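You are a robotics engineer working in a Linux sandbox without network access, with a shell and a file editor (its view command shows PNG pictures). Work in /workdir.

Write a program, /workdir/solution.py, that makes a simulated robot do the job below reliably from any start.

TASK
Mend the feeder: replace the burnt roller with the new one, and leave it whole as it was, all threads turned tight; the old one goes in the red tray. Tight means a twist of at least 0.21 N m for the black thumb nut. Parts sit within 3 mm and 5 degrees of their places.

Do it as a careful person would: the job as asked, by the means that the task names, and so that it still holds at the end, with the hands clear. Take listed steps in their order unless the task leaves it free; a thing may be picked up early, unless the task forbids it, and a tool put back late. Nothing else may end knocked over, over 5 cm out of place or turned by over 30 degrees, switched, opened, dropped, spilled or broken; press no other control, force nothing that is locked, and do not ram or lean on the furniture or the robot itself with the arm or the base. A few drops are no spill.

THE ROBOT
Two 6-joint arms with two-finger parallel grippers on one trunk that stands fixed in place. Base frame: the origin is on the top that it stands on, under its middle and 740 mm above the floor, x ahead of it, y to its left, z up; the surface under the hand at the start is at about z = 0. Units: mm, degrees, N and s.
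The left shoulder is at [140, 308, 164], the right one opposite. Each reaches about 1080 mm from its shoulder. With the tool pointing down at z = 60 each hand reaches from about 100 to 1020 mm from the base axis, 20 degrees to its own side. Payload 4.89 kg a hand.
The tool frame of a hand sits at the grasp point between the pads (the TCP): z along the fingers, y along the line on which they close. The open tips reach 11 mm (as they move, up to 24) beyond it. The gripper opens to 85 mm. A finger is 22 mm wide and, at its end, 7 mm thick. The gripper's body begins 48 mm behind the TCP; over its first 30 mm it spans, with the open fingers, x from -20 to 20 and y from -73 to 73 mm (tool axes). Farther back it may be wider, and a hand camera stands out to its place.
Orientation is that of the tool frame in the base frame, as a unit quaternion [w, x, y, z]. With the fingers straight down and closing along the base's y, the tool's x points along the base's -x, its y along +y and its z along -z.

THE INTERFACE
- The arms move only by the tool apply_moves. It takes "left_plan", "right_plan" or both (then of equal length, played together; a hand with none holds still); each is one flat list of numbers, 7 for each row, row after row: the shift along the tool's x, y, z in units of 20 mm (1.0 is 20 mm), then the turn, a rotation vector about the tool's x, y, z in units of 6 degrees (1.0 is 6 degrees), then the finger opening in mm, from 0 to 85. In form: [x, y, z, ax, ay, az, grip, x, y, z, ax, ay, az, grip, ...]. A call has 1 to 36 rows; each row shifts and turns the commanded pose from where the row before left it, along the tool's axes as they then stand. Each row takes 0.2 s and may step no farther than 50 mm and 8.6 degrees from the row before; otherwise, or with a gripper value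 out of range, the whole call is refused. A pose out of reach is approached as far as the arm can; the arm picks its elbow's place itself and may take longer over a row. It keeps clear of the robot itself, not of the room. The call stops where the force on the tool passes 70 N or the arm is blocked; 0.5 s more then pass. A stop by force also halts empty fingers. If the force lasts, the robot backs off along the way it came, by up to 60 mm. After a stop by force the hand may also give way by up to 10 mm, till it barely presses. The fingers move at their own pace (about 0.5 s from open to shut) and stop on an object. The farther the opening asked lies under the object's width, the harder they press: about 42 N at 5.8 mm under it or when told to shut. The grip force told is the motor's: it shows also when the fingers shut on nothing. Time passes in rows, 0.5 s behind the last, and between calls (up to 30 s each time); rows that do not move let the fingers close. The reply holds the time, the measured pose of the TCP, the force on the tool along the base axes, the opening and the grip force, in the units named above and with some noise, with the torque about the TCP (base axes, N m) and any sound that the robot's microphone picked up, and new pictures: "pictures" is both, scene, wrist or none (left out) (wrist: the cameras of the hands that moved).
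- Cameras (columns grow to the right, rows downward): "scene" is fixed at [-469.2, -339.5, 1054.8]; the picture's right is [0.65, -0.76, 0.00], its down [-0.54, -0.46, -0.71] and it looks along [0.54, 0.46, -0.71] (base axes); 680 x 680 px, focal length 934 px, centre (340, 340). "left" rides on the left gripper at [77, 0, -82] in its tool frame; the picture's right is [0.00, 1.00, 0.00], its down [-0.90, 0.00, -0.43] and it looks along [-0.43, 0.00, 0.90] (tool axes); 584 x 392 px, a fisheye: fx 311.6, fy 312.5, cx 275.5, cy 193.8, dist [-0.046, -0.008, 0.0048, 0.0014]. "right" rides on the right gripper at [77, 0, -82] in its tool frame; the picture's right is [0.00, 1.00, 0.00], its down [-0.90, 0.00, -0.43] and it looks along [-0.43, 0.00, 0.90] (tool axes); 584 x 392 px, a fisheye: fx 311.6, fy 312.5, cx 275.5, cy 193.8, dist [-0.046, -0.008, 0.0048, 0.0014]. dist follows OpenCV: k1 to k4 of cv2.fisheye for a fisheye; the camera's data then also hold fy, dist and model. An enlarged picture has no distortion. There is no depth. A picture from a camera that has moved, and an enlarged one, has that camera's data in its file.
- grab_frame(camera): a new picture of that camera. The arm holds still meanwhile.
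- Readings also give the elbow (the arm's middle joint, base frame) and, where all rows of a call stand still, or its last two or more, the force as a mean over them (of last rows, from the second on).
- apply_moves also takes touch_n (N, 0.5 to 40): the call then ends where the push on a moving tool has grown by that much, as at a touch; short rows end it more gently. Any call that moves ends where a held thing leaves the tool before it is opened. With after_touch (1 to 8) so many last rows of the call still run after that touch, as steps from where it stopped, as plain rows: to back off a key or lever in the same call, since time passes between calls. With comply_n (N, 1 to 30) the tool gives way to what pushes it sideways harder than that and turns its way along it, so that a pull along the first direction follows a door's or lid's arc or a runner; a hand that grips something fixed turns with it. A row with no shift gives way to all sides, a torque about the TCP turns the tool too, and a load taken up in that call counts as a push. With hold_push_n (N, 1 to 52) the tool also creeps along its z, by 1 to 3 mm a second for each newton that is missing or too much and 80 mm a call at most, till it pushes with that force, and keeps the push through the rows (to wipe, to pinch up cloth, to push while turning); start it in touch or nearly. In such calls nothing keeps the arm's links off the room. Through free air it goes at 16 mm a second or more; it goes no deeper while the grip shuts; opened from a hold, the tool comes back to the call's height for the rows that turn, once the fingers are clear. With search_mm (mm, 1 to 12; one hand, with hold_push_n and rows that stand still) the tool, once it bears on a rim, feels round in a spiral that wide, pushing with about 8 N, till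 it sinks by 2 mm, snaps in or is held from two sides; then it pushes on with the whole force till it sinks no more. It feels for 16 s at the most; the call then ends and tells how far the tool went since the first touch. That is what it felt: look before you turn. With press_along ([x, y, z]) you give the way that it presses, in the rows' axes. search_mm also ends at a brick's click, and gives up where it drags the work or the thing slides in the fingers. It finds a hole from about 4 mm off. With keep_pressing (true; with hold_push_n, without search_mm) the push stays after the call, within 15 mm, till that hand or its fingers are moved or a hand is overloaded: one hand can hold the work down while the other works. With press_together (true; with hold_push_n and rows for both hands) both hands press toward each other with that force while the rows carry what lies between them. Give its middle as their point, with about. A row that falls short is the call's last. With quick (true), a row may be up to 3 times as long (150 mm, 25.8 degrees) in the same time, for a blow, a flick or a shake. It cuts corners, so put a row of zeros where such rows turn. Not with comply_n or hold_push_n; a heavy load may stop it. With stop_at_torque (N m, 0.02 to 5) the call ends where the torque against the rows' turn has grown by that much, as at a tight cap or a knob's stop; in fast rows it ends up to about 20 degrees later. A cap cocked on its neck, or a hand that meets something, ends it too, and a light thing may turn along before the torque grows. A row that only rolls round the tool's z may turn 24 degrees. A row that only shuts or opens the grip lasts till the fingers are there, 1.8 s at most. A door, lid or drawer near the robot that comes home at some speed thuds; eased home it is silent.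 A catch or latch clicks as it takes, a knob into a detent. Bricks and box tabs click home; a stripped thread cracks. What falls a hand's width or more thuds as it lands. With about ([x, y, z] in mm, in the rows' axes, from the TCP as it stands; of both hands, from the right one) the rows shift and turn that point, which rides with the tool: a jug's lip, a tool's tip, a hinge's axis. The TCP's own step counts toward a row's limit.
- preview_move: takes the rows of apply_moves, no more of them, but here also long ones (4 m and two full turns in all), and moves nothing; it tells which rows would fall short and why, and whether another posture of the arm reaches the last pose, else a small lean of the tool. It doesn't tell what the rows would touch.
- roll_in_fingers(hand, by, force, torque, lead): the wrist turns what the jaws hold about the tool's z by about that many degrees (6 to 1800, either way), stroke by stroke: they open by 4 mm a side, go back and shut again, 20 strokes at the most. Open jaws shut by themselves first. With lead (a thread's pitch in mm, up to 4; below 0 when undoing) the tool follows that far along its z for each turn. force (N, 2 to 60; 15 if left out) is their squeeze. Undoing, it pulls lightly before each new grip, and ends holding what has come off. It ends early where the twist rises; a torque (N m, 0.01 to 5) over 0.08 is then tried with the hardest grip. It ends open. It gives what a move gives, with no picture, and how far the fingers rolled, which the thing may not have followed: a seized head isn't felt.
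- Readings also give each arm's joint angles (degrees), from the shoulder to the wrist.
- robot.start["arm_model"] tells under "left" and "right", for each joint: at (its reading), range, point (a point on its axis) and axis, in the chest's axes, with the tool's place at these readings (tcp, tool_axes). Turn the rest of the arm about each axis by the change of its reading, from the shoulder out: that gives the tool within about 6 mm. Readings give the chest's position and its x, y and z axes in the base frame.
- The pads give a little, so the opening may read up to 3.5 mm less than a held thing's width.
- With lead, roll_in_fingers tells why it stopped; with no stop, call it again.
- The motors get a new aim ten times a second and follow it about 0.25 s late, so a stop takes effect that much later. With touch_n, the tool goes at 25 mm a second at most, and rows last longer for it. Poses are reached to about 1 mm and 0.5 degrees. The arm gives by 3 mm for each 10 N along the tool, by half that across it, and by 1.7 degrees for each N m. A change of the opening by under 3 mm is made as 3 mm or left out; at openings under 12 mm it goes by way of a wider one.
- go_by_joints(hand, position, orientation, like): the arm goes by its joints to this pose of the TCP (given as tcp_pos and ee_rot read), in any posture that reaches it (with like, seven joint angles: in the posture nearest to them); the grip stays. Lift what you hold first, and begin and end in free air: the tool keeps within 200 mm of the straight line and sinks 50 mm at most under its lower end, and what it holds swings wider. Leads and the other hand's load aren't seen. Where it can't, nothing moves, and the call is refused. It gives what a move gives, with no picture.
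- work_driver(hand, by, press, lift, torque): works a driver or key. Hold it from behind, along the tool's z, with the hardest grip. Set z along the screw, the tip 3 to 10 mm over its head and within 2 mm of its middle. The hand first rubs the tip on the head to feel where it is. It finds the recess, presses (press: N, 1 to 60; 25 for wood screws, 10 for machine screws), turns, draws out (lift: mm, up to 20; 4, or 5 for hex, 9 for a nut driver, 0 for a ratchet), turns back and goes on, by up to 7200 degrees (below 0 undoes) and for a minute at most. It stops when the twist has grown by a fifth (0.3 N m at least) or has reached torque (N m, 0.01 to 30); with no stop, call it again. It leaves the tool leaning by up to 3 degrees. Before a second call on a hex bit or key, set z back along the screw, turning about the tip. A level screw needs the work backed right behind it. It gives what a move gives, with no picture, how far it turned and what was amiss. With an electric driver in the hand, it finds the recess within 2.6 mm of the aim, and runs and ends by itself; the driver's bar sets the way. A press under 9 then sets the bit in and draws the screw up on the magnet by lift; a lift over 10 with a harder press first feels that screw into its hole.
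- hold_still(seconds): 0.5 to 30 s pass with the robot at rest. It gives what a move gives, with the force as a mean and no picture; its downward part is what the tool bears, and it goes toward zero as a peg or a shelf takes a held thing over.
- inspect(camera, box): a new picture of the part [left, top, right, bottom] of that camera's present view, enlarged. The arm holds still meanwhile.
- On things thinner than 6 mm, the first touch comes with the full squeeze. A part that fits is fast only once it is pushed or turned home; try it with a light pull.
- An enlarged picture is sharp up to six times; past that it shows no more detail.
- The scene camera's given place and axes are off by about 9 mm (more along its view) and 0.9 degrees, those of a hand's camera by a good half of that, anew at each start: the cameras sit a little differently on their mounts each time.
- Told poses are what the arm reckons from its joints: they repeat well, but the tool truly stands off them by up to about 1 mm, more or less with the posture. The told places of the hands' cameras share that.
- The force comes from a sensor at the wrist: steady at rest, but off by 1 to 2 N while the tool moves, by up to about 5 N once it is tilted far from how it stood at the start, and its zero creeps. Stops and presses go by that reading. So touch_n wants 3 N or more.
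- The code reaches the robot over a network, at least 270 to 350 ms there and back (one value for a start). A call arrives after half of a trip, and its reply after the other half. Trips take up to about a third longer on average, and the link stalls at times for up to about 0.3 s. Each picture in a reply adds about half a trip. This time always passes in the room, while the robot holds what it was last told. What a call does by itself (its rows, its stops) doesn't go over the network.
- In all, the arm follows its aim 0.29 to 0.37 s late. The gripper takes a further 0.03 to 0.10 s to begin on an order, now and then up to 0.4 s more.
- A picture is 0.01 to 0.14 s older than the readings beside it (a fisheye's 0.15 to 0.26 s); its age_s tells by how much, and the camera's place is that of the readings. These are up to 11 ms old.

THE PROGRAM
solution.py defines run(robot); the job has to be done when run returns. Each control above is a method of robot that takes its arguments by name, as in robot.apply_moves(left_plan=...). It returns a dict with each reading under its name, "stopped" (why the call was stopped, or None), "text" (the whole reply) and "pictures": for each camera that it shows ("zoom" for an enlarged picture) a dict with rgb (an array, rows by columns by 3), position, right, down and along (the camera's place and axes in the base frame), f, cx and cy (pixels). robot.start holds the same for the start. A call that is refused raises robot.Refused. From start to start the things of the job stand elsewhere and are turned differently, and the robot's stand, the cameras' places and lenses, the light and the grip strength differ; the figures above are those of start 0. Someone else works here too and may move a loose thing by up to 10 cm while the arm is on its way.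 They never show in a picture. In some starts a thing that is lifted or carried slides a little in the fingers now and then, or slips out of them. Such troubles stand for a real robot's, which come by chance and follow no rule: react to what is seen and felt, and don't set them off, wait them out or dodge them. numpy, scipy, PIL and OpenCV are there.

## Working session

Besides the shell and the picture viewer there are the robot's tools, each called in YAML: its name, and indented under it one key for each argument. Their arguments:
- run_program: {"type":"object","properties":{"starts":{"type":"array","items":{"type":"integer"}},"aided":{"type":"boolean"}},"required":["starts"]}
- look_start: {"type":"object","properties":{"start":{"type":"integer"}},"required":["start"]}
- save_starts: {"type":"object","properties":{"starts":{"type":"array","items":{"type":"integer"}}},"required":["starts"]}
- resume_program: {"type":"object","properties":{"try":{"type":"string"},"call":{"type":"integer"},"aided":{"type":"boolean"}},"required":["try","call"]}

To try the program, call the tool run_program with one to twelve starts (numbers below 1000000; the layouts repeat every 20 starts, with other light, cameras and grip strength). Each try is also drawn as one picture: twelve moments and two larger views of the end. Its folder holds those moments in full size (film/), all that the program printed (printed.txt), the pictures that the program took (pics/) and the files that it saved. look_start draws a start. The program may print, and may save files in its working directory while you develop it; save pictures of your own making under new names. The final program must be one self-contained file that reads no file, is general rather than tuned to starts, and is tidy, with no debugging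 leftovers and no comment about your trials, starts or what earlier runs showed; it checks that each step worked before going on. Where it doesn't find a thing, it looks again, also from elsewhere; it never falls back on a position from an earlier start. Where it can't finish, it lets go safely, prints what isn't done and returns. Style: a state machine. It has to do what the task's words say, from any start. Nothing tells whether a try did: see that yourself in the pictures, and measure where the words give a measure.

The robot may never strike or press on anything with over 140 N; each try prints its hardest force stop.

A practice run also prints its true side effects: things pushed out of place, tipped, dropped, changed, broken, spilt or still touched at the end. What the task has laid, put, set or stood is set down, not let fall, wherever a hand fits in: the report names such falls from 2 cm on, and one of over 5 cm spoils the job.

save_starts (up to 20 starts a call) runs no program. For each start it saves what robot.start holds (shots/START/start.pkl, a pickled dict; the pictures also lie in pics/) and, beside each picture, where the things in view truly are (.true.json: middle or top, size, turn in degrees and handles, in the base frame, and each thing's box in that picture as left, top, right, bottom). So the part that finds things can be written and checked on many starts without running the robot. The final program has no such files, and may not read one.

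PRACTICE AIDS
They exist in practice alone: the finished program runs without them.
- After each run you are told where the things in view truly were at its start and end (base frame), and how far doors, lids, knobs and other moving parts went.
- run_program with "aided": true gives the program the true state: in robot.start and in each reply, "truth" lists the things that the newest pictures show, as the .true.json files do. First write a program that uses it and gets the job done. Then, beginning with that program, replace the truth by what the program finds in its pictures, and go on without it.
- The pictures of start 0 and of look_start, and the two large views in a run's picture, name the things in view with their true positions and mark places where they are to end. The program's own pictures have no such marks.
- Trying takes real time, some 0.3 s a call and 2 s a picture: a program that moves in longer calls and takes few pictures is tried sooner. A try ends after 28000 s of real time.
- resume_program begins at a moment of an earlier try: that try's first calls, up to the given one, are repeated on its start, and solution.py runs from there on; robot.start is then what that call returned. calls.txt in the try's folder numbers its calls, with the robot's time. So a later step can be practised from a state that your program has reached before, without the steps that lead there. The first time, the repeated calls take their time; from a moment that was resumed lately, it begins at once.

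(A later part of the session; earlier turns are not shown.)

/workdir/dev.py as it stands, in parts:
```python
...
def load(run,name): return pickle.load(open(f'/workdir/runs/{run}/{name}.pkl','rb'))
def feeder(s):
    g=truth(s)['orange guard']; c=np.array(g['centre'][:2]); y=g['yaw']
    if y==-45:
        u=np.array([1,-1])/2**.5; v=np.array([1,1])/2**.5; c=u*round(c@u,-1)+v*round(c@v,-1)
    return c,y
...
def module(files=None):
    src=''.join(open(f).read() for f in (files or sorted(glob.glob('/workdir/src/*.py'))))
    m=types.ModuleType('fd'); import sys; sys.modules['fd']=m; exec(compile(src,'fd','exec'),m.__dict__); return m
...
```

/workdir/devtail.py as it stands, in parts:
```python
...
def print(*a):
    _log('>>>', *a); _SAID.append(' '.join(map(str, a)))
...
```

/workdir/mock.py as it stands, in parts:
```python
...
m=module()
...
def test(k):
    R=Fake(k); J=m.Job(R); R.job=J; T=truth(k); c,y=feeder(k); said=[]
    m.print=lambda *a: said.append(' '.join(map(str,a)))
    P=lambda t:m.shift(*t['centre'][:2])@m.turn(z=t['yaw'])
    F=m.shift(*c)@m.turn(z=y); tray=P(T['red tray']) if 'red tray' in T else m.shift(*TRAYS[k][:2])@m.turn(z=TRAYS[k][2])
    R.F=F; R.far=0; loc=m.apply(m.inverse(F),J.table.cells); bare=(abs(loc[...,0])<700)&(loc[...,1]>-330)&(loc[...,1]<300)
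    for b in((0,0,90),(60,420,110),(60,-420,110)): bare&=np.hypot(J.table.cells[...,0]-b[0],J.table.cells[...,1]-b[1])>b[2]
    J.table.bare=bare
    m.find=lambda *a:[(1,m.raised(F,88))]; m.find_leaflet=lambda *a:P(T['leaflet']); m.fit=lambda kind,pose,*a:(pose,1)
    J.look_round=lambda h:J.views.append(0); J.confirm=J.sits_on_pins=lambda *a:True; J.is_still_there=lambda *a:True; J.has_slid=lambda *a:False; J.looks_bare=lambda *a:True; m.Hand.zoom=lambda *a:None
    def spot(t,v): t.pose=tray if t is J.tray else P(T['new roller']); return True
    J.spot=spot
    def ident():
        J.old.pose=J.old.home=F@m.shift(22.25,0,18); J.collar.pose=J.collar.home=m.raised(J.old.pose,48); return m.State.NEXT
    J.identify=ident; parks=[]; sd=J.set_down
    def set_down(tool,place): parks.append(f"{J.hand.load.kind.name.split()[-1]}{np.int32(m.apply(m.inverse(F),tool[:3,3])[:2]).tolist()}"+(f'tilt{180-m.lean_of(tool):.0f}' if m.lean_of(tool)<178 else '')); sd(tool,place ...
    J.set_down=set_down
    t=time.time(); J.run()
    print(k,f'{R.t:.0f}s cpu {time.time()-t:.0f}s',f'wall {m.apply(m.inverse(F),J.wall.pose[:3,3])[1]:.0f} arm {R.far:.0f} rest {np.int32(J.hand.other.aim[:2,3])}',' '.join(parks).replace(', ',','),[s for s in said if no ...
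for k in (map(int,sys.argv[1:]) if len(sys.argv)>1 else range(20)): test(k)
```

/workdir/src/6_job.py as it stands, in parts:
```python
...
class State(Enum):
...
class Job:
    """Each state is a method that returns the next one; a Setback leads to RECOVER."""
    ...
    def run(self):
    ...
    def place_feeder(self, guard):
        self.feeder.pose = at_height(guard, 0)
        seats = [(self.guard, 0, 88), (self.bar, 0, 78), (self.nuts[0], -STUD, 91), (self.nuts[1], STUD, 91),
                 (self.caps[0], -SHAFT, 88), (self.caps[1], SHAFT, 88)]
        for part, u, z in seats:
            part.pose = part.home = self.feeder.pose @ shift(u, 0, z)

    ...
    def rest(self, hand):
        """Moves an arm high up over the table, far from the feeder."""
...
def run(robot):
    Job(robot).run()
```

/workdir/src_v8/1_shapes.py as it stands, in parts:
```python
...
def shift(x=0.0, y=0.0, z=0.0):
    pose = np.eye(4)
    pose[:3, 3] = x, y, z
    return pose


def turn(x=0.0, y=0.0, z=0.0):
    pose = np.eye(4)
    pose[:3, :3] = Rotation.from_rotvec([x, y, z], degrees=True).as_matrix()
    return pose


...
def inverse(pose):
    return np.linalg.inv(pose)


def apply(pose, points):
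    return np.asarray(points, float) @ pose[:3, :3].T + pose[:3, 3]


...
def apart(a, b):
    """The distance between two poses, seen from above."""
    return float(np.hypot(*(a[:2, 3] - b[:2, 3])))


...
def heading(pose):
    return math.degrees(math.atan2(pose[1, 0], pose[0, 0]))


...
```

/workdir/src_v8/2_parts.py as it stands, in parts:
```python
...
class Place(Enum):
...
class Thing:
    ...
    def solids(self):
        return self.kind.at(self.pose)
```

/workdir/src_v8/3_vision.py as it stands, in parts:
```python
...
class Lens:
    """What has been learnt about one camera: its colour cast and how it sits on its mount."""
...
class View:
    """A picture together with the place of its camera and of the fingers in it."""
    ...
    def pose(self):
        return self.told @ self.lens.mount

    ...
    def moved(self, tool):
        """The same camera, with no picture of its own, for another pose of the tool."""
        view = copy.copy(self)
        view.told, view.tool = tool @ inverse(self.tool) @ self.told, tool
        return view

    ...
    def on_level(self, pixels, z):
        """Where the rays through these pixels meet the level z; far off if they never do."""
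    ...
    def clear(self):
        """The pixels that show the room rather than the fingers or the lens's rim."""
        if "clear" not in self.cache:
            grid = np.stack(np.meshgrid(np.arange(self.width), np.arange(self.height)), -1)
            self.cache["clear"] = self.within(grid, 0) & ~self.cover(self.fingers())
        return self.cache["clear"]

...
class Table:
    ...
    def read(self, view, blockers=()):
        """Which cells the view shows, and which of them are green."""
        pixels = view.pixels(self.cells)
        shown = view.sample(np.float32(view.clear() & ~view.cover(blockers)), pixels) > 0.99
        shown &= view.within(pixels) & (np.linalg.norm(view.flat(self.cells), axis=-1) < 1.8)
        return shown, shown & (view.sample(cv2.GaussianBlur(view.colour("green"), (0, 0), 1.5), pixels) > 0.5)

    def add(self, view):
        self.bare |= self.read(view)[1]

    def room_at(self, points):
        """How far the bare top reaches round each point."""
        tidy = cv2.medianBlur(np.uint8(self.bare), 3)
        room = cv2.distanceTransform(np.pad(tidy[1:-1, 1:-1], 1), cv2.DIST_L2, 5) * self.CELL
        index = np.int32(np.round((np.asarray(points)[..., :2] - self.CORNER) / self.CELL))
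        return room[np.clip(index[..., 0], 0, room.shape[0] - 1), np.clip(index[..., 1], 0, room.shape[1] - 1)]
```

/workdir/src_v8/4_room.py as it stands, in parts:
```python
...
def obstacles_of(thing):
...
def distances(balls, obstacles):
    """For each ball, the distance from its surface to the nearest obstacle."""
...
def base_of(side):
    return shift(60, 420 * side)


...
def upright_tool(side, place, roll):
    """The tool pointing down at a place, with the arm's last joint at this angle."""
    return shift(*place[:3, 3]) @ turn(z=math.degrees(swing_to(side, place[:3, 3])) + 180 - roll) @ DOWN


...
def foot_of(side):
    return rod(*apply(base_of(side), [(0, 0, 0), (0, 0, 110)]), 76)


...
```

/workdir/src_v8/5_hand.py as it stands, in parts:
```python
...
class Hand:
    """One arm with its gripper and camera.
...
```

```bash
cd /workdir && cat src/4_room.py src/5_hand.py; sed -n 1,45p src/6_job.py
```

```text
# ----------------------------------------------------------------- clearance
# The moving hand is a set of balls (x, y, z, radius); what it must not meet are Obstacles.

Obstacle = namedtuple("Obstacle", "back half round")
Posture = namedtuple("Posture", "swing roll span housing upper_arm forearm wrist")

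ROLL_LIMIT = 168.0
UPPER_ARM, FOREARM = 425.0, 392.2
TIGHTEST_FOLD = 153.0    # the wrist comes no nearer to the shoulder than this
TIGHT_FIT = 11.0         # how much wider than a part the fingers open in a cramped place


def crate(pose, xs, ys, zs, is_round=False):
    low, high = np.array([xs, ys, zs], float).T
    return Obstacle(inverse(pose @ shift(*(low + high) / 2)), (high - low) / 2, is_round)


def rod(a, b, radius):
    along = np.subtract(b, a, dtype=float)
    pose = shift(*a) @ turn(z=math.degrees(math.atan2(along[1], along[0])))
    pose = pose @ turn(y=math.degrees(math.atan2(math.hypot(*along[:2]), along[2])))
    return crate(pose, (-radius, radius), (-radius, radius), (0, np.linalg.norm(along)), True)


TRUNK = [rod((0, 0, 0), (0, 0, 78), 56), crate(np.eye(4), (-100, 76), (-32, 32), (70, 100)),
         rod((0, 0, 100), (-100, 0, 620), 22), rod((-100, 0, 620), (-100, 0, 1100), 28)]


def obstacles_of(thing):
    kind, pose = thing.kind, thing.pose
    if kind is TRAY:
        return ([crate(pose, xs, (-50, 50), (0, 35)) for xs in ((-65, -60), (60, 65))]
                + [crate(pose, (-65, 65), ys, (0, 35)) for ys in ((-50, -45), (45, 50))])
    if kind is LEAFLET:
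        return [crate(pose @ shift(y=-105) @ turn(x=-27), (-225, 225), (0, 200), (-10, 310))]
    solids = kind.solids if kind in (FEEDER, GUARD) else [np.vstack(kind.solids)]
    return [crate(pose, *zip(solid.min(0), solid.max(0)), is_round=kind.period < 180) for solid in solids]


def distances(balls, obstacles):
    """For each ball, the distance from its surface to the nearest obstacle."""
    back, half, is_round = (np.array(column) for column in zip(*obstacles))
    local = np.abs(balls[:, :3] @ back[:, :3, :3].transpose(0, 2, 1) + back[:, None, :3, 3])
    local[is_round, :, :2] = np.linalg.norm(local[is_round, :, :2], axis=2, keepdims=True) * [1, 0]
    over = local - half[:, None]
    return (np.linalg.norm(np.maximum(over, 0), axis=2) + np.minimum(over.max(2), 0)).min(0) - balls[:, 3]


def carried(pose, balls):
    return np.c_[apply(pose, balls[:, :3]), balls[:, 3]]


def beads(a, b, radius, count):
    return np.c_[np.linspace(a, b, count), np.full(count, radius)]


def hand_balls(gap):
    """The gripper with its camera, in the tool's frame; all but the finger tips with some margin."""
    tip = tip_reach(gap)
    balls = [(82, 0, -94, 26), (55, 0, -112, 18), (-50, 0, -102, 30), (0, 0, -105, 45),
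             (0, 0, -140, 46), (0, 0, -175, 48), (0, 0, -210, 48)]
    for side in (-1, 1):
        balls += [(x, side * (gap / 2 + 4), tip - z, 4.5) for x in (-7, 7) for z in (4.5, 14, 26)]
        balls += [(0, side * (gap / 2 + 8), tip - z, 8) for z in (13, 26)]
        balls += [(0, side * (gap / 2 + 16), tip - 50, 19), (0, side * 18, -70, 24),
                  (0, side * 50, -66, 24), (0, side * 48, -90, 24)]
    return np.array(balls, float)


def height_over_table(balls):
    return (balls[:, 2] - balls[:, 3]).min()


def load_balls(kind):
    radius = kind.width / 2
    end = kind.length / 2 - radius
    return np.vstack([beads((-end, 0, z), (end, 0, z), radius + 2, 9 if kind.long else 1)
                      for z in (0.35 * kind.height, 0.65 * kind.height)])


def base_of(side):
    return shift(60, 420 * side)


def swing_to(side, wrist):
    """The heading of the arm on this side (1 left, -1 right) when its wrist is at that point."""
    x, y = wrist[:2] - base_of(side)[:2, 3]
    return math.atan2(y, x) + side * math.asin(min(1.0, 133.5 / math.hypot(x, y)))


def upright_tool(side, place, roll):
    """The tool pointing down at a place, with the arm's last joint at this angle."""
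    return shift(*place[:3, 3]) @ turn(z=math.degrees(swing_to(side, place[:3, 3])) + 180 - roll) @ DOWN


def posture(side, tool):
    """How the arm stands for a pose of its tool; None if it cannot reach it."""
    shoulder, axis = apply(base_of(side), (0, 0, 164)), tool[:3, 2]
    wrist = tool[:3, 3] - 242 * axis
    if math.hypot(*(wrist - shoulder)[:2]) < 150:
        return None
    swing = swing_to(side, wrist)
    ahead = np.array([math.cos(swing), math.sin(swing), 0])
    inward = side * np.array([ahead[1], -ahead[0], 0])
    back = side * np.cross(axis, inward)
    back /= np.linalg.norm(back)
    knuckle = wrist + 99.7 * back
    out, up = (knuckle - shoulder) @ ahead, (knuckle - shoulder)[2]
    span = math.hypot(out, up)
    roll = math.degrees(math.atan2(np.cross(back, tool[:3, 0]) @ axis, back @ tool[:3, 0]))
    if not 122 < span < UPPER_ARM + FOREARM - 15 or abs(swing) > 2.9 or abs(roll) > ROLL_LIMIT + 4:
        return None
    rise = math.atan2(up, out) + math.acos((UPPER_ARM ** 2 + span ** 2 - FOREARM ** 2) / (2 * UPPER_ARM * span))
    elbow = shoulder + UPPER_ARM * (math.cos(rise) * ahead + [0, 0, math.sin(rise)])
    return Posture(math.degrees(swing), roll, span, (shoulder - 60 * inward, shoulder + 205 * inward),
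                   (shoulder + 138 * inward, elbow + 138 * inward),
                   (elbow + 7 * inward, knuckle - 126.5 * inward), (knuckle, wrist))


def foot_of(side):
    return rod(*apply(base_of(side), [(0, 0, 0), (0, 0, 110)]), 76)


def beside_robot(pose):
    """Whether a place on the table lies outside the robot's trunk and the feet of its arms."""
    return distances(np.array([[*pose[:2, 3], 10, 4]]), [*TRUNK, foot_of(1), foot_of(-1)])[0] > 0


def own_obstacles(side, stance):
    """The parts of an arm that its own hand could meet."""
    return [foot_of(side), rod(*stance.housing, 72), rod(*stance.upper_arm, 68)]


def arm_balls(stance):
    return np.vstack([beads(*stance.upper_arm, 62, 6)[1:], beads(*stance.forearm, 55, 6),
                      beads(stance.forearm[1], stance.wrist[0], 55, 3), beads(*stance.wrist, 55, 2)])


def sweep(side, start, goal, bulge):
    """Poses that swing round the arm's base, rather than cut across it, and unwind the wrist."""
    def polar(pose):
        stance, local = posture(side, pose), inverse(base_of(side)) @ pose
        azimuth = stance.swing + wrap(math.degrees(math.atan2(local[1, 3], local[0, 3])) - stance.swing)
        local = turn(z=-azimuth) @ local
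        lean = np.cross((0, 0, -1), local[:3, 2])
        lean *= (180 - lean_of(local)) / (np.linalg.norm(lean) + 1e-9)
        yaw = heading(turn(*-lean) @ local)
        return np.array([azimuth, local[0, 3], local[2, 3], *lean[:2],
                         180 - stance.roll + wrap(yaw - 180 + stance.roll)])

    def poses(count):
        for share in np.arange(1, count + 1) / count:
            azimuth, radius, z, lean_x, lean_y, yaw = first + share * (last - first)
            radius += bulge * math.sin(share * math.pi)
            yield base_of(side) @ turn(z=azimuth) @ shift(radius, 0, z) @ turn(lean_x, lean_y) @ turn(z=yaw) @ DOWN

    first, last = polar(start), polar(goal)
    fine = [start, *poses(24)]
    widest = np.max([differences(a, b) for a, b in zip(fine, fine[1:])], axis=0)
    return list(poses(max(1, math.ceil(24 * max(widest / (30, 7.8))))))


# ------------------------------------------------------------------ the hand

class Setback(Exception):
    """A step did not go as meant; the job may still be saved."""


class Hand:
    """One arm with its gripper and camera.

    Rows are steps from the commanded pose, which no reading tells. So aim keeps track of it by
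    dead reckoning, and a Kalman filter, with doubt as its covariance, trims it by the readings.
    """

    SCATTER = np.diag(np.repeat([0.45, 0.25], 3) ** 2)    # of the tool about the commanded pose

    def __init__(self, robot, name, things):
        self.robot, self.name, self.things = robot, name, things
        self.side = 1 if name == "left" else -1
        self.other = None
        self.load, self.grip = None, None    # the thing held, and its pose in the tool's frame
        self.barred = []                     # poses at which the arm has met something unseen
        self.lens = Lens()
        self.read(robot.start)
        self.aim, self.doubt, self.opening = self.pose, self.SCATTER, min(self.gap, 85.0)
        self.camera = View(robot.start["pictures"][name], self.lens, self.pose)

    def read(self, reply):
        w, x, y, z = reply[f"{self.name}_ee_rot"]
        self.pose = shift(*reply[f"{self.name}_tcp_pos"])
        self.pose[:3, :3] = Rotation.from_quat([x, y, z, w]).as_matrix()
        self.force = np.array(reply.get(f"{self.name}_mean force") or reply[f"{self.name}_force"], float)
        self.twist = reply[f"{self.name}_torque"][2]
        self.gap = reply[f"{self.name}_finger_gap"]

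    def has_lost_load(self):
        return self.load is not None and self.gap < self.load.kind.across(self.grip) / 2

    # Moving

    def plan(self, poses, openings):
        """The rows that lead through the poses, rounded as the robot rounds them, and their true path."""
        path, rows = [self.aim], []
        for pose, opening in zip(poses, openings):
            step = step_between(path[-1], pose)
            if abs(step[5]) > 8.5:
                step[[0, 1, 3, 4]] = 0
            step = np.append(step[:3].round(1), step[3:].round(2))
            rows += [*step / (20, 20, 20, 6, 6, 6), opening]
            path.append(nudged(path[-1], step))
        return {f"{self.name}_plan": [float(value) for value in rows]}, path

    def advance(self, aim):
        change = inverse(aim) @ self.aim
        spin, lever = change[:3, :3], np.radians(change[:3, 3])
        carry = np.block([[spin, np.cross(lever, spin.T).T], [0 * spin, spin]])
        self.aim, self.doubt = aim, carry @ self.doubt @ carry.T + 0.02 * self.SCATTER

    def trim(self):
        gain = self.doubt @ inverse(self.doubt + self.SCATTER)
        self.aim = nudged(self.aim, gain @ step_between(self.aim, self.pose))
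        self.doubt = self.doubt - gain @ self.doubt

    def play(self, poses, openings=None, **limits):
        """Goes through the poses, one to a row; tells whether a touch or a twist ended it early."""
        openings = openings or [self.opening] * len(poses)
        for first in range(0, len(poses), 36):
            rows, path = self.plan(poses[first:first + 36], openings[first:])
            reply = self.robot.apply_moves(**rows, **limits)
            self.read(reply)
            stopped, self.opening = reply["stopped"], openings[first:first + 36][-1]
            if stopped:
                legs = [(a, step_between(a, b)) for a, b in zip(path, path[1:])]
                reached, step = min(((nudged(a, step * share), step) for a, step in legs
                                     for share in np.linspace(0, 1, 12)),
                                    key=lambda place: differences(place[0], self.pose).sum())
                self.advance(reached)
                self.doubt = self.doubt + np.outer(step, step) / (step @ step + 1e-6)
            else:
                self.advance(path[-1])
            astray = differences(self.aim, self.pose).max() > 7 + 3 * math.sqrt(self.doubt.trace())
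            if astray or "measured" in (stopped or ""):
                self.aim, self.doubt = self.pose, self.SCATTER
            if self.has_lost_load():
                raise Setback(f"the {self.load.kind.name} slipped out of the fingers")
            if astray or (stopped and not limits):
                raise Setback(f"the {self.name} arm did not get there: {stopped or 'it fell short'}")
            if stopped:
                return True
        return False

    def move(self, goal, stride=20.0, **limits):
        return self.play(line(self.aim, goal, stride), **limits)

    def feel_in(self):
        """Presses lightly and feels round in a spiral until the load sinks onto its pin."""
        rows, _ = self.plan([self.aim] * 3, [self.opening] * 3)
        self.read(self.robot.apply_moves(**rows, hold_push_n=8, search_mm=4))
        self.aim, self.doubt = self.pose, 4 * self.SCATTER

    def set_opening(self, opening):
        self.play([self.aim], [min(opening, 85.0)])

    def let_go(self, opening):
        self.load = None
        self.set_opening(opening)

    # Keeping clear

    def surroundings(self, skip=()):
        """Everything but this arm, its load, and the things in skip."""
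        obstacles = list(TRUNK)
        for thing in self.things:
            stands_alone = thing.place not in (Place.FEEDER, Place.HAND, Place.LOST)
            if stands_alone and thing.pose is not None and thing not in skip:
                obstacles += obstacles_of(thing)
        stance = posture(self.other.side, self.other.aim)
        if stance:
            obstacles += own_obstacles(self.other.side, stance)
            obstacles += [rod(*stance.forearm, 65), rod(stance.forearm[1], stance.wrist[0], 65),
                          rod(*apply(self.other.aim, [(0, 0, 25), (0, 0, -300)]), 110)]
        return obstacles

    def clearance(self, tool, obstacles, gap=None):
        """How much room the arm, the hand and its load have in this pose; below 0 they have none."""
        stance = posture(self.side, tool)
        balls = carried(tool, hand_balls(gap or self.gap))
        if (stance is None or height_over_table(balls) < 0
                or any(differences(tool, pose).max() < 25 for pose in self.barred)):
            return -math.inf
        if self.load:
            balls = np.vstack([balls, carried(tool @ self.grip, load_balls(self.load.kind))])
        return min(distances(balls, obstacles + own_obstacles(self.side, stance)).min(),
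                   distances(arm_balls(stance), obstacles).min(), stance.span - TIGHTEST_FOLD)

    def can_reach(self, poses):
        """Asks the robot, which knows its own body best."""
        poses = poses[::-math.ceil(len(poses) / 36)][::-1]
        reply = self.robot.preview_move(**self.plan(poses, [self.opening] * len(poses))[0])
        return "every row is in reach" in reply["text"]

    def routes(self, goal):
        """Ways to a pose that keep clear of everything, the lowest first."""
        obstacles = self.surroundings()
        margin = np.clip(min(self.clearance(pose, obstacles) for pose in (self.aim, goal)) - 3, -8, 10)

        def clear(poses):
            return all(self.clearance(pose, obstacles) >= margin for pose in poses)

        for height in (0, 150, 190, 250, 320, 400):
            up, over = (at_height(pose, max(height, pose[2, 3])) for pose in (self.aim, goal))
            rise, fall = line(self.aim, up), line(over, goal)
            if not clear([over, *rise, *fall]):
                return
            for bulge in (0, 70, -70, 150, -150) if height > 150 else (0,):
                if clear(across := sweep(self.side, up, over, bulge)):
                    yield rise + across + fall

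    def travel(self, goal, beyond=()):
        """Goes to a pose from which those beyond can be reached; False if there is no way."""
        for poses in itertools.islice(self.routes(goal), 3):
            if self.can_reach(poses + list(beyond)):
                trail = [self.aim, *poses]
                try:
                    self.play(poses + poses[-1:] * 2)
                except Setback:
                    if not self.has_lost_load():
                        self.back_off(trail)
                    raise
                self.trim()
                return True
        return False

    def back_off(self, trail):
        """Returns a few rows along the way it came, and shuns the place where it was stopped."""
        self.barred.append(self.aim)
        reached = int(np.argmin([differences(pose, self.aim).sum() for pose in trail]))
        way = [self.aim, *trail[max(0, reached - 4):max(1, reached)][::-1]]
        self.play([pose for a, b in zip(way, way[1:]) for pose in line(a, b)])

    def ranked(self, tools, gap=None, obstacles=None):
        """Those of the poses that are clear, also from above and to close in, the roomiest and nearest first."""
        obstacles, now, merits = obstacles or self.surroundings(), posture(self.side, self.aim), []
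        for tool in tools:
            room = min(self.clearance(pose, obstacles, gap) for pose in (tool, hover(tool, 45), hover(tool)))
            if room > 0 and gap:
                room = min(room, self.clearance(tool, obstacles, gap - TIGHT_FIT))
            if room > 0 and abs(roll := posture(self.side, tool).roll) < ROLL_LIMIT - 8:
                merits.append((min(room, 20) - 0.04 * abs(roll - (now.roll if now else 0)), tool))
        return [tool for _, tool in sorted(merits, key=lambda merit: -merit[0])]

    def go_above(self, tools, height=90.0):
        """Hovers over the first of the poses that is well within reach, and returns it; else None."""
        for tool in itertools.islice(tools, 30):
            if self.travel(hover(tool, height), [*line(hover(tool, height), tool), raised(tool, -7)]):
                return tool
        return None

    # Looking

    def look(self):
        picture = self.robot.grab_frame(camera=self.name)["pictures"][self.name]
        return View(picture, self.lens, self.pose, self.gap)

    def zoom(self, solids, margin=12.0):
        """An enlarged picture of the part of the present view that holds these solids."""
        camera, points = self.camera.moved(self.pose), np.vstack(solids)
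        pixels = camera.pixels(points)
        low, high = pixels.min(0), pixels.max(0)
        half = np.clip((high - low).max() / 2 + margin * camera.scale(points.mean(0)), 35, 190)
        middle = np.clip((low + high) / 2, half, np.array([camera.width, camera.height]) - half)
        box = [int(value) for value in (*(middle - half), *(middle + half))]
        picture = self.robot.inspect(camera=self.name, box=box)["pictures"]["zoom"]
        view = View(picture, self.lens, self.pose, self.gap)
        view.shrink(min(1.0, 5 / view.scale(points.mean(0))))
        return view


def hover(tool, height=90.0):
    """The pose from which the tool comes in: along its axis, and straight down at the last."""
    return raised(tool, min(height, 20)) @ shift(z=min(0, 20 - height))


# ------------------------------------------------------------------- the job

class State(Enum):
    SURVEY = auto()
    CALIBRATE = auto()
    NEXT = auto()
    IDENTIFY = auto()
    LOCATE = auto()
    RESCUE = auto()
    UNSCREW = auto()
    PICK = auto()
    PARK = auto()
    SCRAP = auto()
    MOUNT = auto()
    PRESS = auto()
    TIGHTEN = auto()
    CHECK = auto()
    RECOVER = auto()
    GIVE_UP = auto()
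    DONE = auto()


OVER_FEEDER = 130.0    # the foot of a load that passes over the feeder stays this high
NUT_OPENING = 38.0
PATIENCE = 60          # states that any one step may take


def grasp_on(kind, pose, yaw=0.0, tilt=0.0, tips=None):
    """The tool's pose for taking a thing; a tilt below 0 brings the camera's side down."""
    slant = math.sin(math.radians(tilt))
    aside = 8 * slant    # keeps the lower corner of a tilted pad on the thing
    lift = max(tips or kind.tips, 2 + (13 - abs(aside)) * abs(slant))
    return pose @ shift(z=lift) @ turn(z=yaw) @ DOWN @ turn(y=tilt) @ shift(aside, 0, -tip_reach(kind.width))


def resting_pose(kind, grip):
    """The most upright pose over a spot in which a held part can be let go; None if there is none."""
    for lean in (0,) if kind.long else (90, -90) if by_its_ends(grip) else (0, 15, -15, 28, -28, 90, -90, 180):
        pose = turn(y=lean) @ inverse(kind.middle)
        pose = raised(pose, -np.vstack(kind.at(pose))[:, 2].min())
        room = height_over_table(carried(pose @ inverse(grip), hand_balls(kind.opening)))
        if room > -8:
            return raised(pose, max(0.0, 0.5 - room))
```

```bash
cd /workdir; nproc; cat dev.py; cat runs/038_start1018/pics/626_zoom.json; python3 - <<'E'
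from PIL import Image
import numpy as np, colorsys
a=np.array(Image.open('/workdir/runs/038_start1018/pics/626_zoom.png').convert('RGB')); print(a.shape)
s=a.shape[0]/380
for y in (40,55,60,66,72,85,110,140,200,300):
    p=a[int(y*s),int(170*s)]; h=colorsys.rgb_to_hsv(*p/255); print(y,p,round(h[0]*360),round(h[1],2))
E
(time python3 mock.py 4) 2>&1 | tail -5
```

```text
2
import pickle,json,numpy as np,cv2,glob,re
from t_top import proj
def truth(s):
    T={}
    for c in ['scene','left','right']:
        for t in json.load(open(f'/workdir/shots/{s%20}/pics/000_{c}.true.json'))['things']: T[t['name']]=t
    return T
def load(run,name): return pickle.load(open(f'/workdir/runs/{run}/{name}.pkl','rb'))
def feeder(s):
    g=truth(s)['orange guard']; c=np.array(g['centre'][:2]); y=g['yaw']
    if y==-45:
        u=np.array([1,-1])/2**.5; v=np.array([1,1])/2**.5; c=u*round(c@u,-1)+v*round(c@v,-1)
    return c,y
def Rz(a):
    a=np.radians(a); return np.array([[np.cos(a),-np.sin(a),0],[np.sin(a),np.cos(a),0],[0,0,1]])
STARTS=[0,1,2,4,5,7,9,11,14,16,17,18]
def grid(tiles,cols,out='/workdir/v/a.png'):
    h=max(t.shape[0] for t in tiles); w=max(t.shape[1] for t in tiles)
    im=np.zeros((h*((len(tiles)+cols-1)//cols),w*cols,3),np.uint8)
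    for i,t in enumerate(tiles):
        if t.ndim==2: t=np.repeat(t[...,None],3,2)
        im[i//cols*h:i//cols*h+t.shape[0],i%cols*w:i%cols*w+t.shape[1]]=t
    cv2.imwrite(out,im[...,::-1])
import types
def module(files=None):
    src=''.join(open(f).read() for f in (files or sorted(glob.glob('/workdir/src/*.py'))))
    m=types.ModuleType('fd'); import sys; sys.modules['fd']=m; exec(compile(src,'fd','exec'),m.__dict__); return m
def mkview(m,d,lens,h):
    st=d['state']; q=st[h+'_ee_rot']; T=m.shift(*st[h+'_tcp_pos']); T[:3,:3]=m.Rotation.from_quat([*q[1:],q[0]]).as_matrix()
    return m.View(d['pic'],lens,T,st[h+'_finger_gap'])
def draw(m,v,solids,blockers=(),size=None,fingers=True):
    im=v.raw.copy()
    P,N=m.outline(v,solids,v.fingers()+list(blockers))
    for p in v.pixels(P): cv2.circle(im,(int(p[0]*8),int(p[1]*8)),4,(0,255,255),-1,cv2.LINE_AA,3)
    if fingers and v.tool is not None:
        c,_=cv2.findContours(np.uint8(v.cover(v.fingers())),cv2.RETR_LIST,cv2.CHAIN_APPROX_NONE); cv2.drawContours(im,c,-1,(255,0,255),1)
    if size: im=cv2.resize(im,None,fx=size/im.shape[1],fy=size/im.shape[1],interpolation=cv2.INTER_AREA)
    return im
def draw(m,v,kind,pose,blockers=(),size=None,fingers=True,im=None):
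    im=v.raw.copy() if im is None else im
    P,N,H=m.outline(v,kind,pose,v.fingers()+list(blockers))
    for p in (v.pixels(P) if len(P) else []): cv2.circle(im,(int(p[0]*8),int(p[1]*8)),4,(0,255,255),-1,cv2.LINE_AA,3)
    if fingers and v.tool is not None:
        c,_=cv2.findContours(np.uint8(v.cover(v.fingers())),cv2.RETR_LIST,cv2.CHAIN_APPROX_NONE); cv2.drawContours(im,c,-1,(255,0,255),1)
    if size: im=cv2.resize(im,None,fx=size/im.shape[1],fy=size/im.shape[1],interpolation=cv2.INTER_AREA)
    return im
def dump(m,f,most=None):
    d=pickle.load(open(f,'rb')); v=m.View.__new__(m.View); v.__dict__.update(d['view']); v.cache={}; v.raw=cv2.imdecode(d['png'],1)
    v.lens=m.Lens(); v.lens.__dict__.update(d['lens'])
    if most:
        k=most/v.scale(d['pose'][:3,3])
        if k<1:
            n=int(v.width*k); k=n/v.width; v.raw=cv2.resize(v.raw,(n,n),interpolation=cv2.INTER_AREA); v.width=v.height=n; v.focal=v.focal*k; v.centre=(v.centre+.5)*k-.5
    K=[k for k in m.__dict__.values() if isinstance(k,m.Kind) and k.name==d['kind']][0]
    return v,K,d['pose0'],d['pose'],d['blockers']
def unpack(m,d):
    v=m.View.__new__(m.View); v.__dict__.update(d['view']); v.cache={}; v.raw=cv2.imdecode(d['png'],1)
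    v.lens=m.Lens(); v.lens.__dict__.update(d['lens']); return v
def drops(pat='016_*'):
    for f in sorted(glob.glob(f'/workdir/runs/{pat}/drop*.pkl')):
        d=pickle.load(open(f,'rb')); d['name']=f.split('start')[1].replace('/drop','-').replace('.pkl',''); yield d
def label(im,t,size=None):
    im=cv2.resize(im,(size,int(size*im.shape[0]/im.shape[1])),interpolation=cv2.INTER_AREA) if size else im.copy()
    cv2.putText(im,t,(2,12),cv2.FONT_HERSHEY_SIMPLEX,0.42,(255,255,0),1,cv2.LINE_AA); return im
{"position": [421.4, -372.1, 200.6], "right": [-0.9652, -0.2613, 0.0018], "down": [-0.2353, 0.8716, 0.4302], "along": [-0.114, 0.4148, -0.9027], "f": 406.7, "cx": 270.2, "cy": 363.6, "age_s": 0.202}(584, 584, 3)
40 [255 255 255] 0 0.0
55 [253 255 254] 150 0.01
60 [240 255 237] 110 0.07
66 [255 228 183] 38 0.28
72 [254 226 181] 37 0.29
85 [255 224 176] 36 0.31
110 [254 214 166] 33 0.35
140 [255 182 132] 24 0.48
200 [255 151  74] 26 0.71
300 [231 128  70] 22 0.7
4 601s cpu 13s wall 351 arm 346 rest [460 419] nut[-29,110] nut[-70,-129] guard[-210,-10] cap[-110,110] cap[149,130] bar[-269,190] collar[-130,-110] roller[219,13] ['Tightened a thumb nut to 0.40 N m.', 'Tightened a thumb nut to 0.40 N m.']

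real	0m13.885s
user	0m13.531s
sys	0m0.455s
```

```bash
cd /workdir && python3 - <<'E'
s=open('mock.py').read()
s=s.replace("    t=time.time(); J.run()\n","    return J,R,said,parks\n    t=time.time(); J.run()\n")
s=s[:s.index("for k in (map(int")]
s+='''
import os,signal
def drive(J,until,said):
    state=getattr(J,'_state',m.State.SURVEY)
    while state is not m.State.DONE and not until(state):
        try: state=getattr(J,state.name.lower())()
        except J.troubles as e: said.append(f'!{state.name}: {e}'); state=m.State.RECOVER
        J.effort+=1
        if J.effort>m.PATIENCE and state is not m.State.DONE: return False
    J._state=state; return True
def trial(J,R,said,k,part,dx,dy,yaw,tag=''):
    pid=os.fork()
    if pid: os.waitpid(pid,0); return
    try:
        signal.alarm(90); t=time.time(); said.clear(); before=part.pose
        part.pose=m.shift(dx,dy)@part.pose@m.turn(z=yaw)
        pts=np.vstack([np.linspace(a,b,12) for sol in part.solids() for a in sol[::max(1,len(sol)//8)] for b in sol[::max(1,len(sol)//8)]])
        obs=[o for th in J.things if th is not part and th.pose is not None and th.place not in(m.Place.FEEDER,m.Place.TRAY) for o in m.obstacles_of(th)]+m.TRUNK+[m.foot_of(1),m.foot_of(-1)]
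        loc=m.apply(m.inverse(R.F),pts)
        if m.distances(np.pad(pts,((0,0),(0,1))),obs).min()>3 and loc[:,1].min()>-335:
            n=len(J.steps); at=part.pose[:2,3].round()
            ok=drive(J,lambda st:len(J.steps)<n and st is m.State.NEXT,said)
            bad=[s for s in said if s[0]=='!']
            print(k,part.kind.name,before[:2,3].round(),'->',at,round(m.heading(part.pose)) if 0 else '','OK' if ok else 'FAIL',f'{time.time()-t:.0f}s',len(bad),list(dict.fromkeys(bad))[:4],flush=True)
    except BaseException as e:
        import traceback; traceback.print_exc()
    os._exit(0)
def prepare(k):
    J,R,said,parks=test(k)
    m.Hand.zoom=lambda s,*a:s.camera.moved(s.pose); m.Hand.look=lambda s:s.camera.moved(s.pose); m.fit_fallen=lambda kind,guess,views:(guess,1)
    spot=J.spot; J.spot=lambda t,v: spot(t,v) if t.pose is None else True
    return J,R,said,parks
if __name__=='__main__':
  for k in map(int,sys.argv[1:]):
    J,R,said,parks=prepare(k); rng=np.random.default_rng(k)
    for part in (J.new,J.collar,J.bar,J.caps[1],J.caps[0],J.guard,J.nuts[1],J.nuts[0]):
        if not drive(J,lambda st:st is m.State.NEXT and J.steps[0]==(part,m.Place.FEEDER),said): print(k,'BASE FAIL',said[-3:]); break
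        count=8 if part.kind.long else 3
        for a in (np.arange(count)/count+rng.random())*2*np.pi:
            d=rng.uniform(60,100); trial(J,R,said,k,part,d*np.cos(a),d*np.sin(a),rng.uniform(-10,10))
'''
open('mock2.py','w').write(s)
E
export OMP_NUM_THREADS=1 OPENBLAS_NUM_THREADS=1
(timeout 170 python3 mock2.py 4 18 19 7 > v/mc_a.txt 2>&1 &) ; timeout 170 python3 mock2.py 0 1 15 17 > v/mc_b.txt 2>&1; sleep 2; cat v/mc_a.txt v/mc_b.txt | grep -c OK; cat v/mc_a.txt v/mc_b.txt | grep -v " 0 \[\]" | cut -c1-330
```

```text
161
/workdir/mock2.py:59: DeprecationWarning: This process (pid=12518) is multi-threaded, use of fork() may lead to deadlocks in the child.
  pid=os.fork()
4 guard [260.  60.] -> [167.  33.]  OK 2s 1 ['!MOUNT: there is no way to the feeder']
18 collar [ 480. -240.] -> [ 410. -277.]  OK 4s 1 ['!PICK: the collar cannot be taken in the usual way']
18 cap [ 300. -240.] -> [ 210. -267.]  FAIL 9s 8 ['!PICK: the cap cannot be taken in the usual way', '!RESCUE: no grip fits on the cap']
18 guard [ 400. -280.] -> [ 323. -319.]  OK 2s 1 ['!PICK: the guard cannot be taken in the usual way']
19 guard [260. 160.] -> [227. 107.]  OK 2s 1 ['!PICK: the guard cannot be taken in the usual way']
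/workdir/mock2.py:59: DeprecationWarning: This process (pid=12519) is multi-threaded, use of fork() may lead to deadlocks in the child.
  pid=os.fork()
1 cap [ 380. -200.] -> [ 405. -291.]  FAIL 15s 8 ['!PICK: the cap cannot be taken in the usual way', '!RESCUE: no grip fits on the cap']
17 guard [140. -80.] -> [115. -18.]  OK 3s 1 ['!PICK: the guard cannot be taken in the usual way']
```

```bash
cd /workdir && export OMP_NUM_THREADS=1 OPENBLAS_NUM_THREADS=1; cat runs/038_start1004/pics/282_zoom.json; echo; cat runs/038_start1004/pics/319_zoom.json; echo; cat > t39.py <<'E'
from mock2 import *
import warnings; warnings.simplefilter('ignore')
J,R,said,parks=prepare(4)
drive(J,lambda st:st is m.State.NEXT and J.steps[0]==(J.bar,m.Place.FEEDER),said)
for t,(x,y) in zip([*J.nuts,J.guard,*J.caps],[(381,-119),(140,-59),(261,60),(381,-40),(400,-300)]): t.pose=m.shift(x,y)
L=J.hand.other
for az,rad in ((0,400),(0,290),(-15,340),(15,340),(30,340)):
  L.aim=m.upright_tool(1,m.base_of(1)@m.turn(z=az)@m.shift(rad,0,560),0)
  for yaw in (182,):
    J.bar.pose=m.shift(260,160)@m.turn(z=yaw); print('rest',L.aim[:2,3].round(),end=' ',flush=True)
    trial(J,R,said,4,J.bar,3,78,0)
E
python3 t39.py 2>&1 | cut -c1-300
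```

```text
{"position": [183.8, 181.2, 196.8], "right": [-0.0054, 1.0, 0.0012], "down": [0.904, 0.0043, 0.4276], "along": [0.4276, 0.0034, -0.904], "f": 375.5, "cx": 284.7, "cy": 340.2, "age_s": 0.171}
{"position": [329.7, 163.2, 195.2], "right": [-0.4995, -0.8663, -0.0012], "down": [-0.6084, 0.3497, 0.7124], "along": [-0.6167, 0.3566, -0.7018], "f": 319.4, "cx": 320.2, "cy": 300.6, "age_s": 0.187}
rest [460. 420.] 4 bridge bar [260. 160.] -> [263. 238.]  OK 2s 0 []
rest [350. 420.] 4 bridge bar [260. 160.] -> [263. 238.]  OK 2s 0 []
rest [388. 332.] 4 bridge bar [260. 160.] -> [263. 238.]  OK 2s 0 []
rest [388. 508.] 4 bridge bar [260. 160.] -> [263. 238.]  OK 2s 0 []
rest [354. 590.] 4 bridge bar [260. 160.] -> [263. 238.]  OK 2s 0 []
```

```bash
cd /workdir && export OMP_NUM_THREADS=1 OPENBLAS_NUM_THREADS=1; sed -i 's/for az,rad in .*/for az,rad in ((25,400),(35,400),(45,400),(45,290),(60,400),(75,400)):/' t39.py; sed -i 's/m.shift(260,160)/m.shift(260,180)/; s/J.bar,3,78,0/J.bar,3,62,0/' t39.py; python3 t39.py 2>&1 | cut -c1-300; python3 - <<'E'
import json,glob,numpy as np
from PIL import Image
from dev import *
m=module()
# rebuild the survey's table map to recover the idle arm's rest pose
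R=pickle.load(open('shots/4/start.pkl','rb'))
class Rb:
    start=R; Refused=Exception
J=m.Job(Rb)
fs=sorted(glob.glob('runs/038_start1004/pics/*.png'))[:8]; print([f.split('/')[-1] for f in fs])
for f in fs[3:5]:
    d=json.load(open(f[:-4]+'.json')); d['rgb']=np.array(Image.open(f).convert('RGB')); h=J.hands[0 if 'left' in f else 1]
    v=m.View(d,h.lens); v.tool=v.told@m.inverse(h.camera.told)@h.camera.tool; J.table.add(v)
J.place_feeder(m.shift(270,-150,88)@m.turn(z=-90))
h=J.hands[0]
def merit(rest): return min(J.table.room_at(rest[:3, 3]), 120) + min(m.apart(rest, J.feeder.pose), 600)
r=[(merit(m.upright_tool(1, m.base_of(1) @ m.turn(z=a) @ m.shift(rad, 0, 560), 0)),a,rad) for a in range(-90,91,5) for rad in (290,340,400)]
print(sorted(r,key=lambda x:-x[0])[:10])
E
```

```text
rest [423. 589.] 4 bridge bar [260. 180.] -> [263. 242.]  OK 2s 0 []
rest [388. 649.] 4 bridge bar [260. 180.] -> [263. 242.]  OK 2s 0 []
rest [343. 703.] 4 bridge bar [260. 180.] -> [263. 242.]  OK 0s 0 []
rest [265. 625.] 4 bridge bar [260. 180.] -> [263. 242.]  OK 1s 0 []
rest [260. 766.] 4 bridge bar [260. 180.] -> [263. 242.]  OK 0s 0 []
rest [164. 806.] 4 bridge bar [260. 180.] -> [263. 242.]  OK 0s 0 []
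['000_left.png', '000_right.png', '000_scene.png', '006_left.png', '010_right.png', '017_right.png', '018_zoom.png', '022_right.png']
[(720, 5, 290), (np.float32(712.0), 10, 290), (np.float32(701.876), 15, 290), (695.5866572463264, 0, 290), (np.float32(694.63666), 0, 340), (np.float32(693.907), 5, 340), (np.float32(690.0), 20, 290), (np.float32(677.969), 10, 340), (np.float32(671.3904), -5, 340), (670.408754672425, -5, 290)]
```

```bash
cd /workdir && export OMP_NUM_THREADS=1 OPENBLAS_NUM_THREADS=1; python3 - <<'E'
import json,glob,numpy as np
from PIL import Image
from dev import *
m=module()
for f,pts in (('316',[(1244-1140,938-760),(1419-1140,937-760)]),('282',[(1709-1520,76),(1708-1520,296)])):
    f=f'runs/038_start1004/pics/{f}_zoom.png'; d=json.load(open(f[:-4]+'.json')); d['rgb']=np.array(Image.open(f).convert('RGB'))
    L=m.Lens(); v=m.View(d,L); p=v.on_level(np.array(pts)*584/380,10); print(p.round(),p.mean(0).round())
E
sed -i 's/for az,rad in .*/for az,rad in ((5,290),):/' t39.py; sed -i 's/    trial(J,R,said,4,J.bar.*/    [trial(J,R,said,4,J.bar,dx,dy,0) for dx in (-30,-50,-70) for dy in (50,65,80)]/' t39.py;  python3 t39.py 2>&1 | cut -c1-300
```

```text
[[287. 238.  10.]
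 [100. 237.  10.]] [194. 238.  10.]
[[166. 184.  10.]
 [354. 185.  10.]] [260. 185.  10.]
rest [349. 445.] 4 bridge bar [260. 180.] -> [230. 230.]  OK 1s 0 []
4 bridge bar [260. 180.] -> [230. 245.]  FAIL 85s 29 ['!PICK: the bridge bar cannot be taken in the usual way', '!RESCUE: there is no room for the bridge bar', '!PARK: there is no room for the bridge bar']
4 bridge bar [260. 180.] -> [230. 260.]  FAIL 89s 29 ['!PICK: the bridge bar cannot be taken in the usual way', '!RESCUE: there is no room for the bridge bar', '!PARK: there is no room for the bridge bar']
4 bridge bar [260. 180.] -> [210. 230.]  OK 2s 0 []
4 bridge bar [260. 180.] -> [210. 245.]  FAIL 83s 29 ['!PICK: the bridge bar cannot be taken in the usual way', '!RESCUE: there is no room for the bridge bar', '!PARK: there is no room for the bridge bar']
4 bridge bar [260. 180.] -> [210. 260.]  FAIL 72s 29 ['!PICK: the bridge bar cannot be taken in the usual way', '!RESCUE: there is no room for the bridge bar', '!PARK: there is no room for the bridge bar']
4 bridge bar [260. 180.] -> [190. 245.]  OK 6s 2 ['!PICK: the bridge bar cannot be taken in the usual way', '!RESCUE: there is no room for the bridge bar']
4 bridge bar [260. 180.] -> [190. 260.]  FAIL 85s 29 ['!PICK: the bridge bar cannot be taken in the usual way', '!RESCUE: there is no room for the bridge bar', '!PARK: there is no room for the bridge bar']
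```

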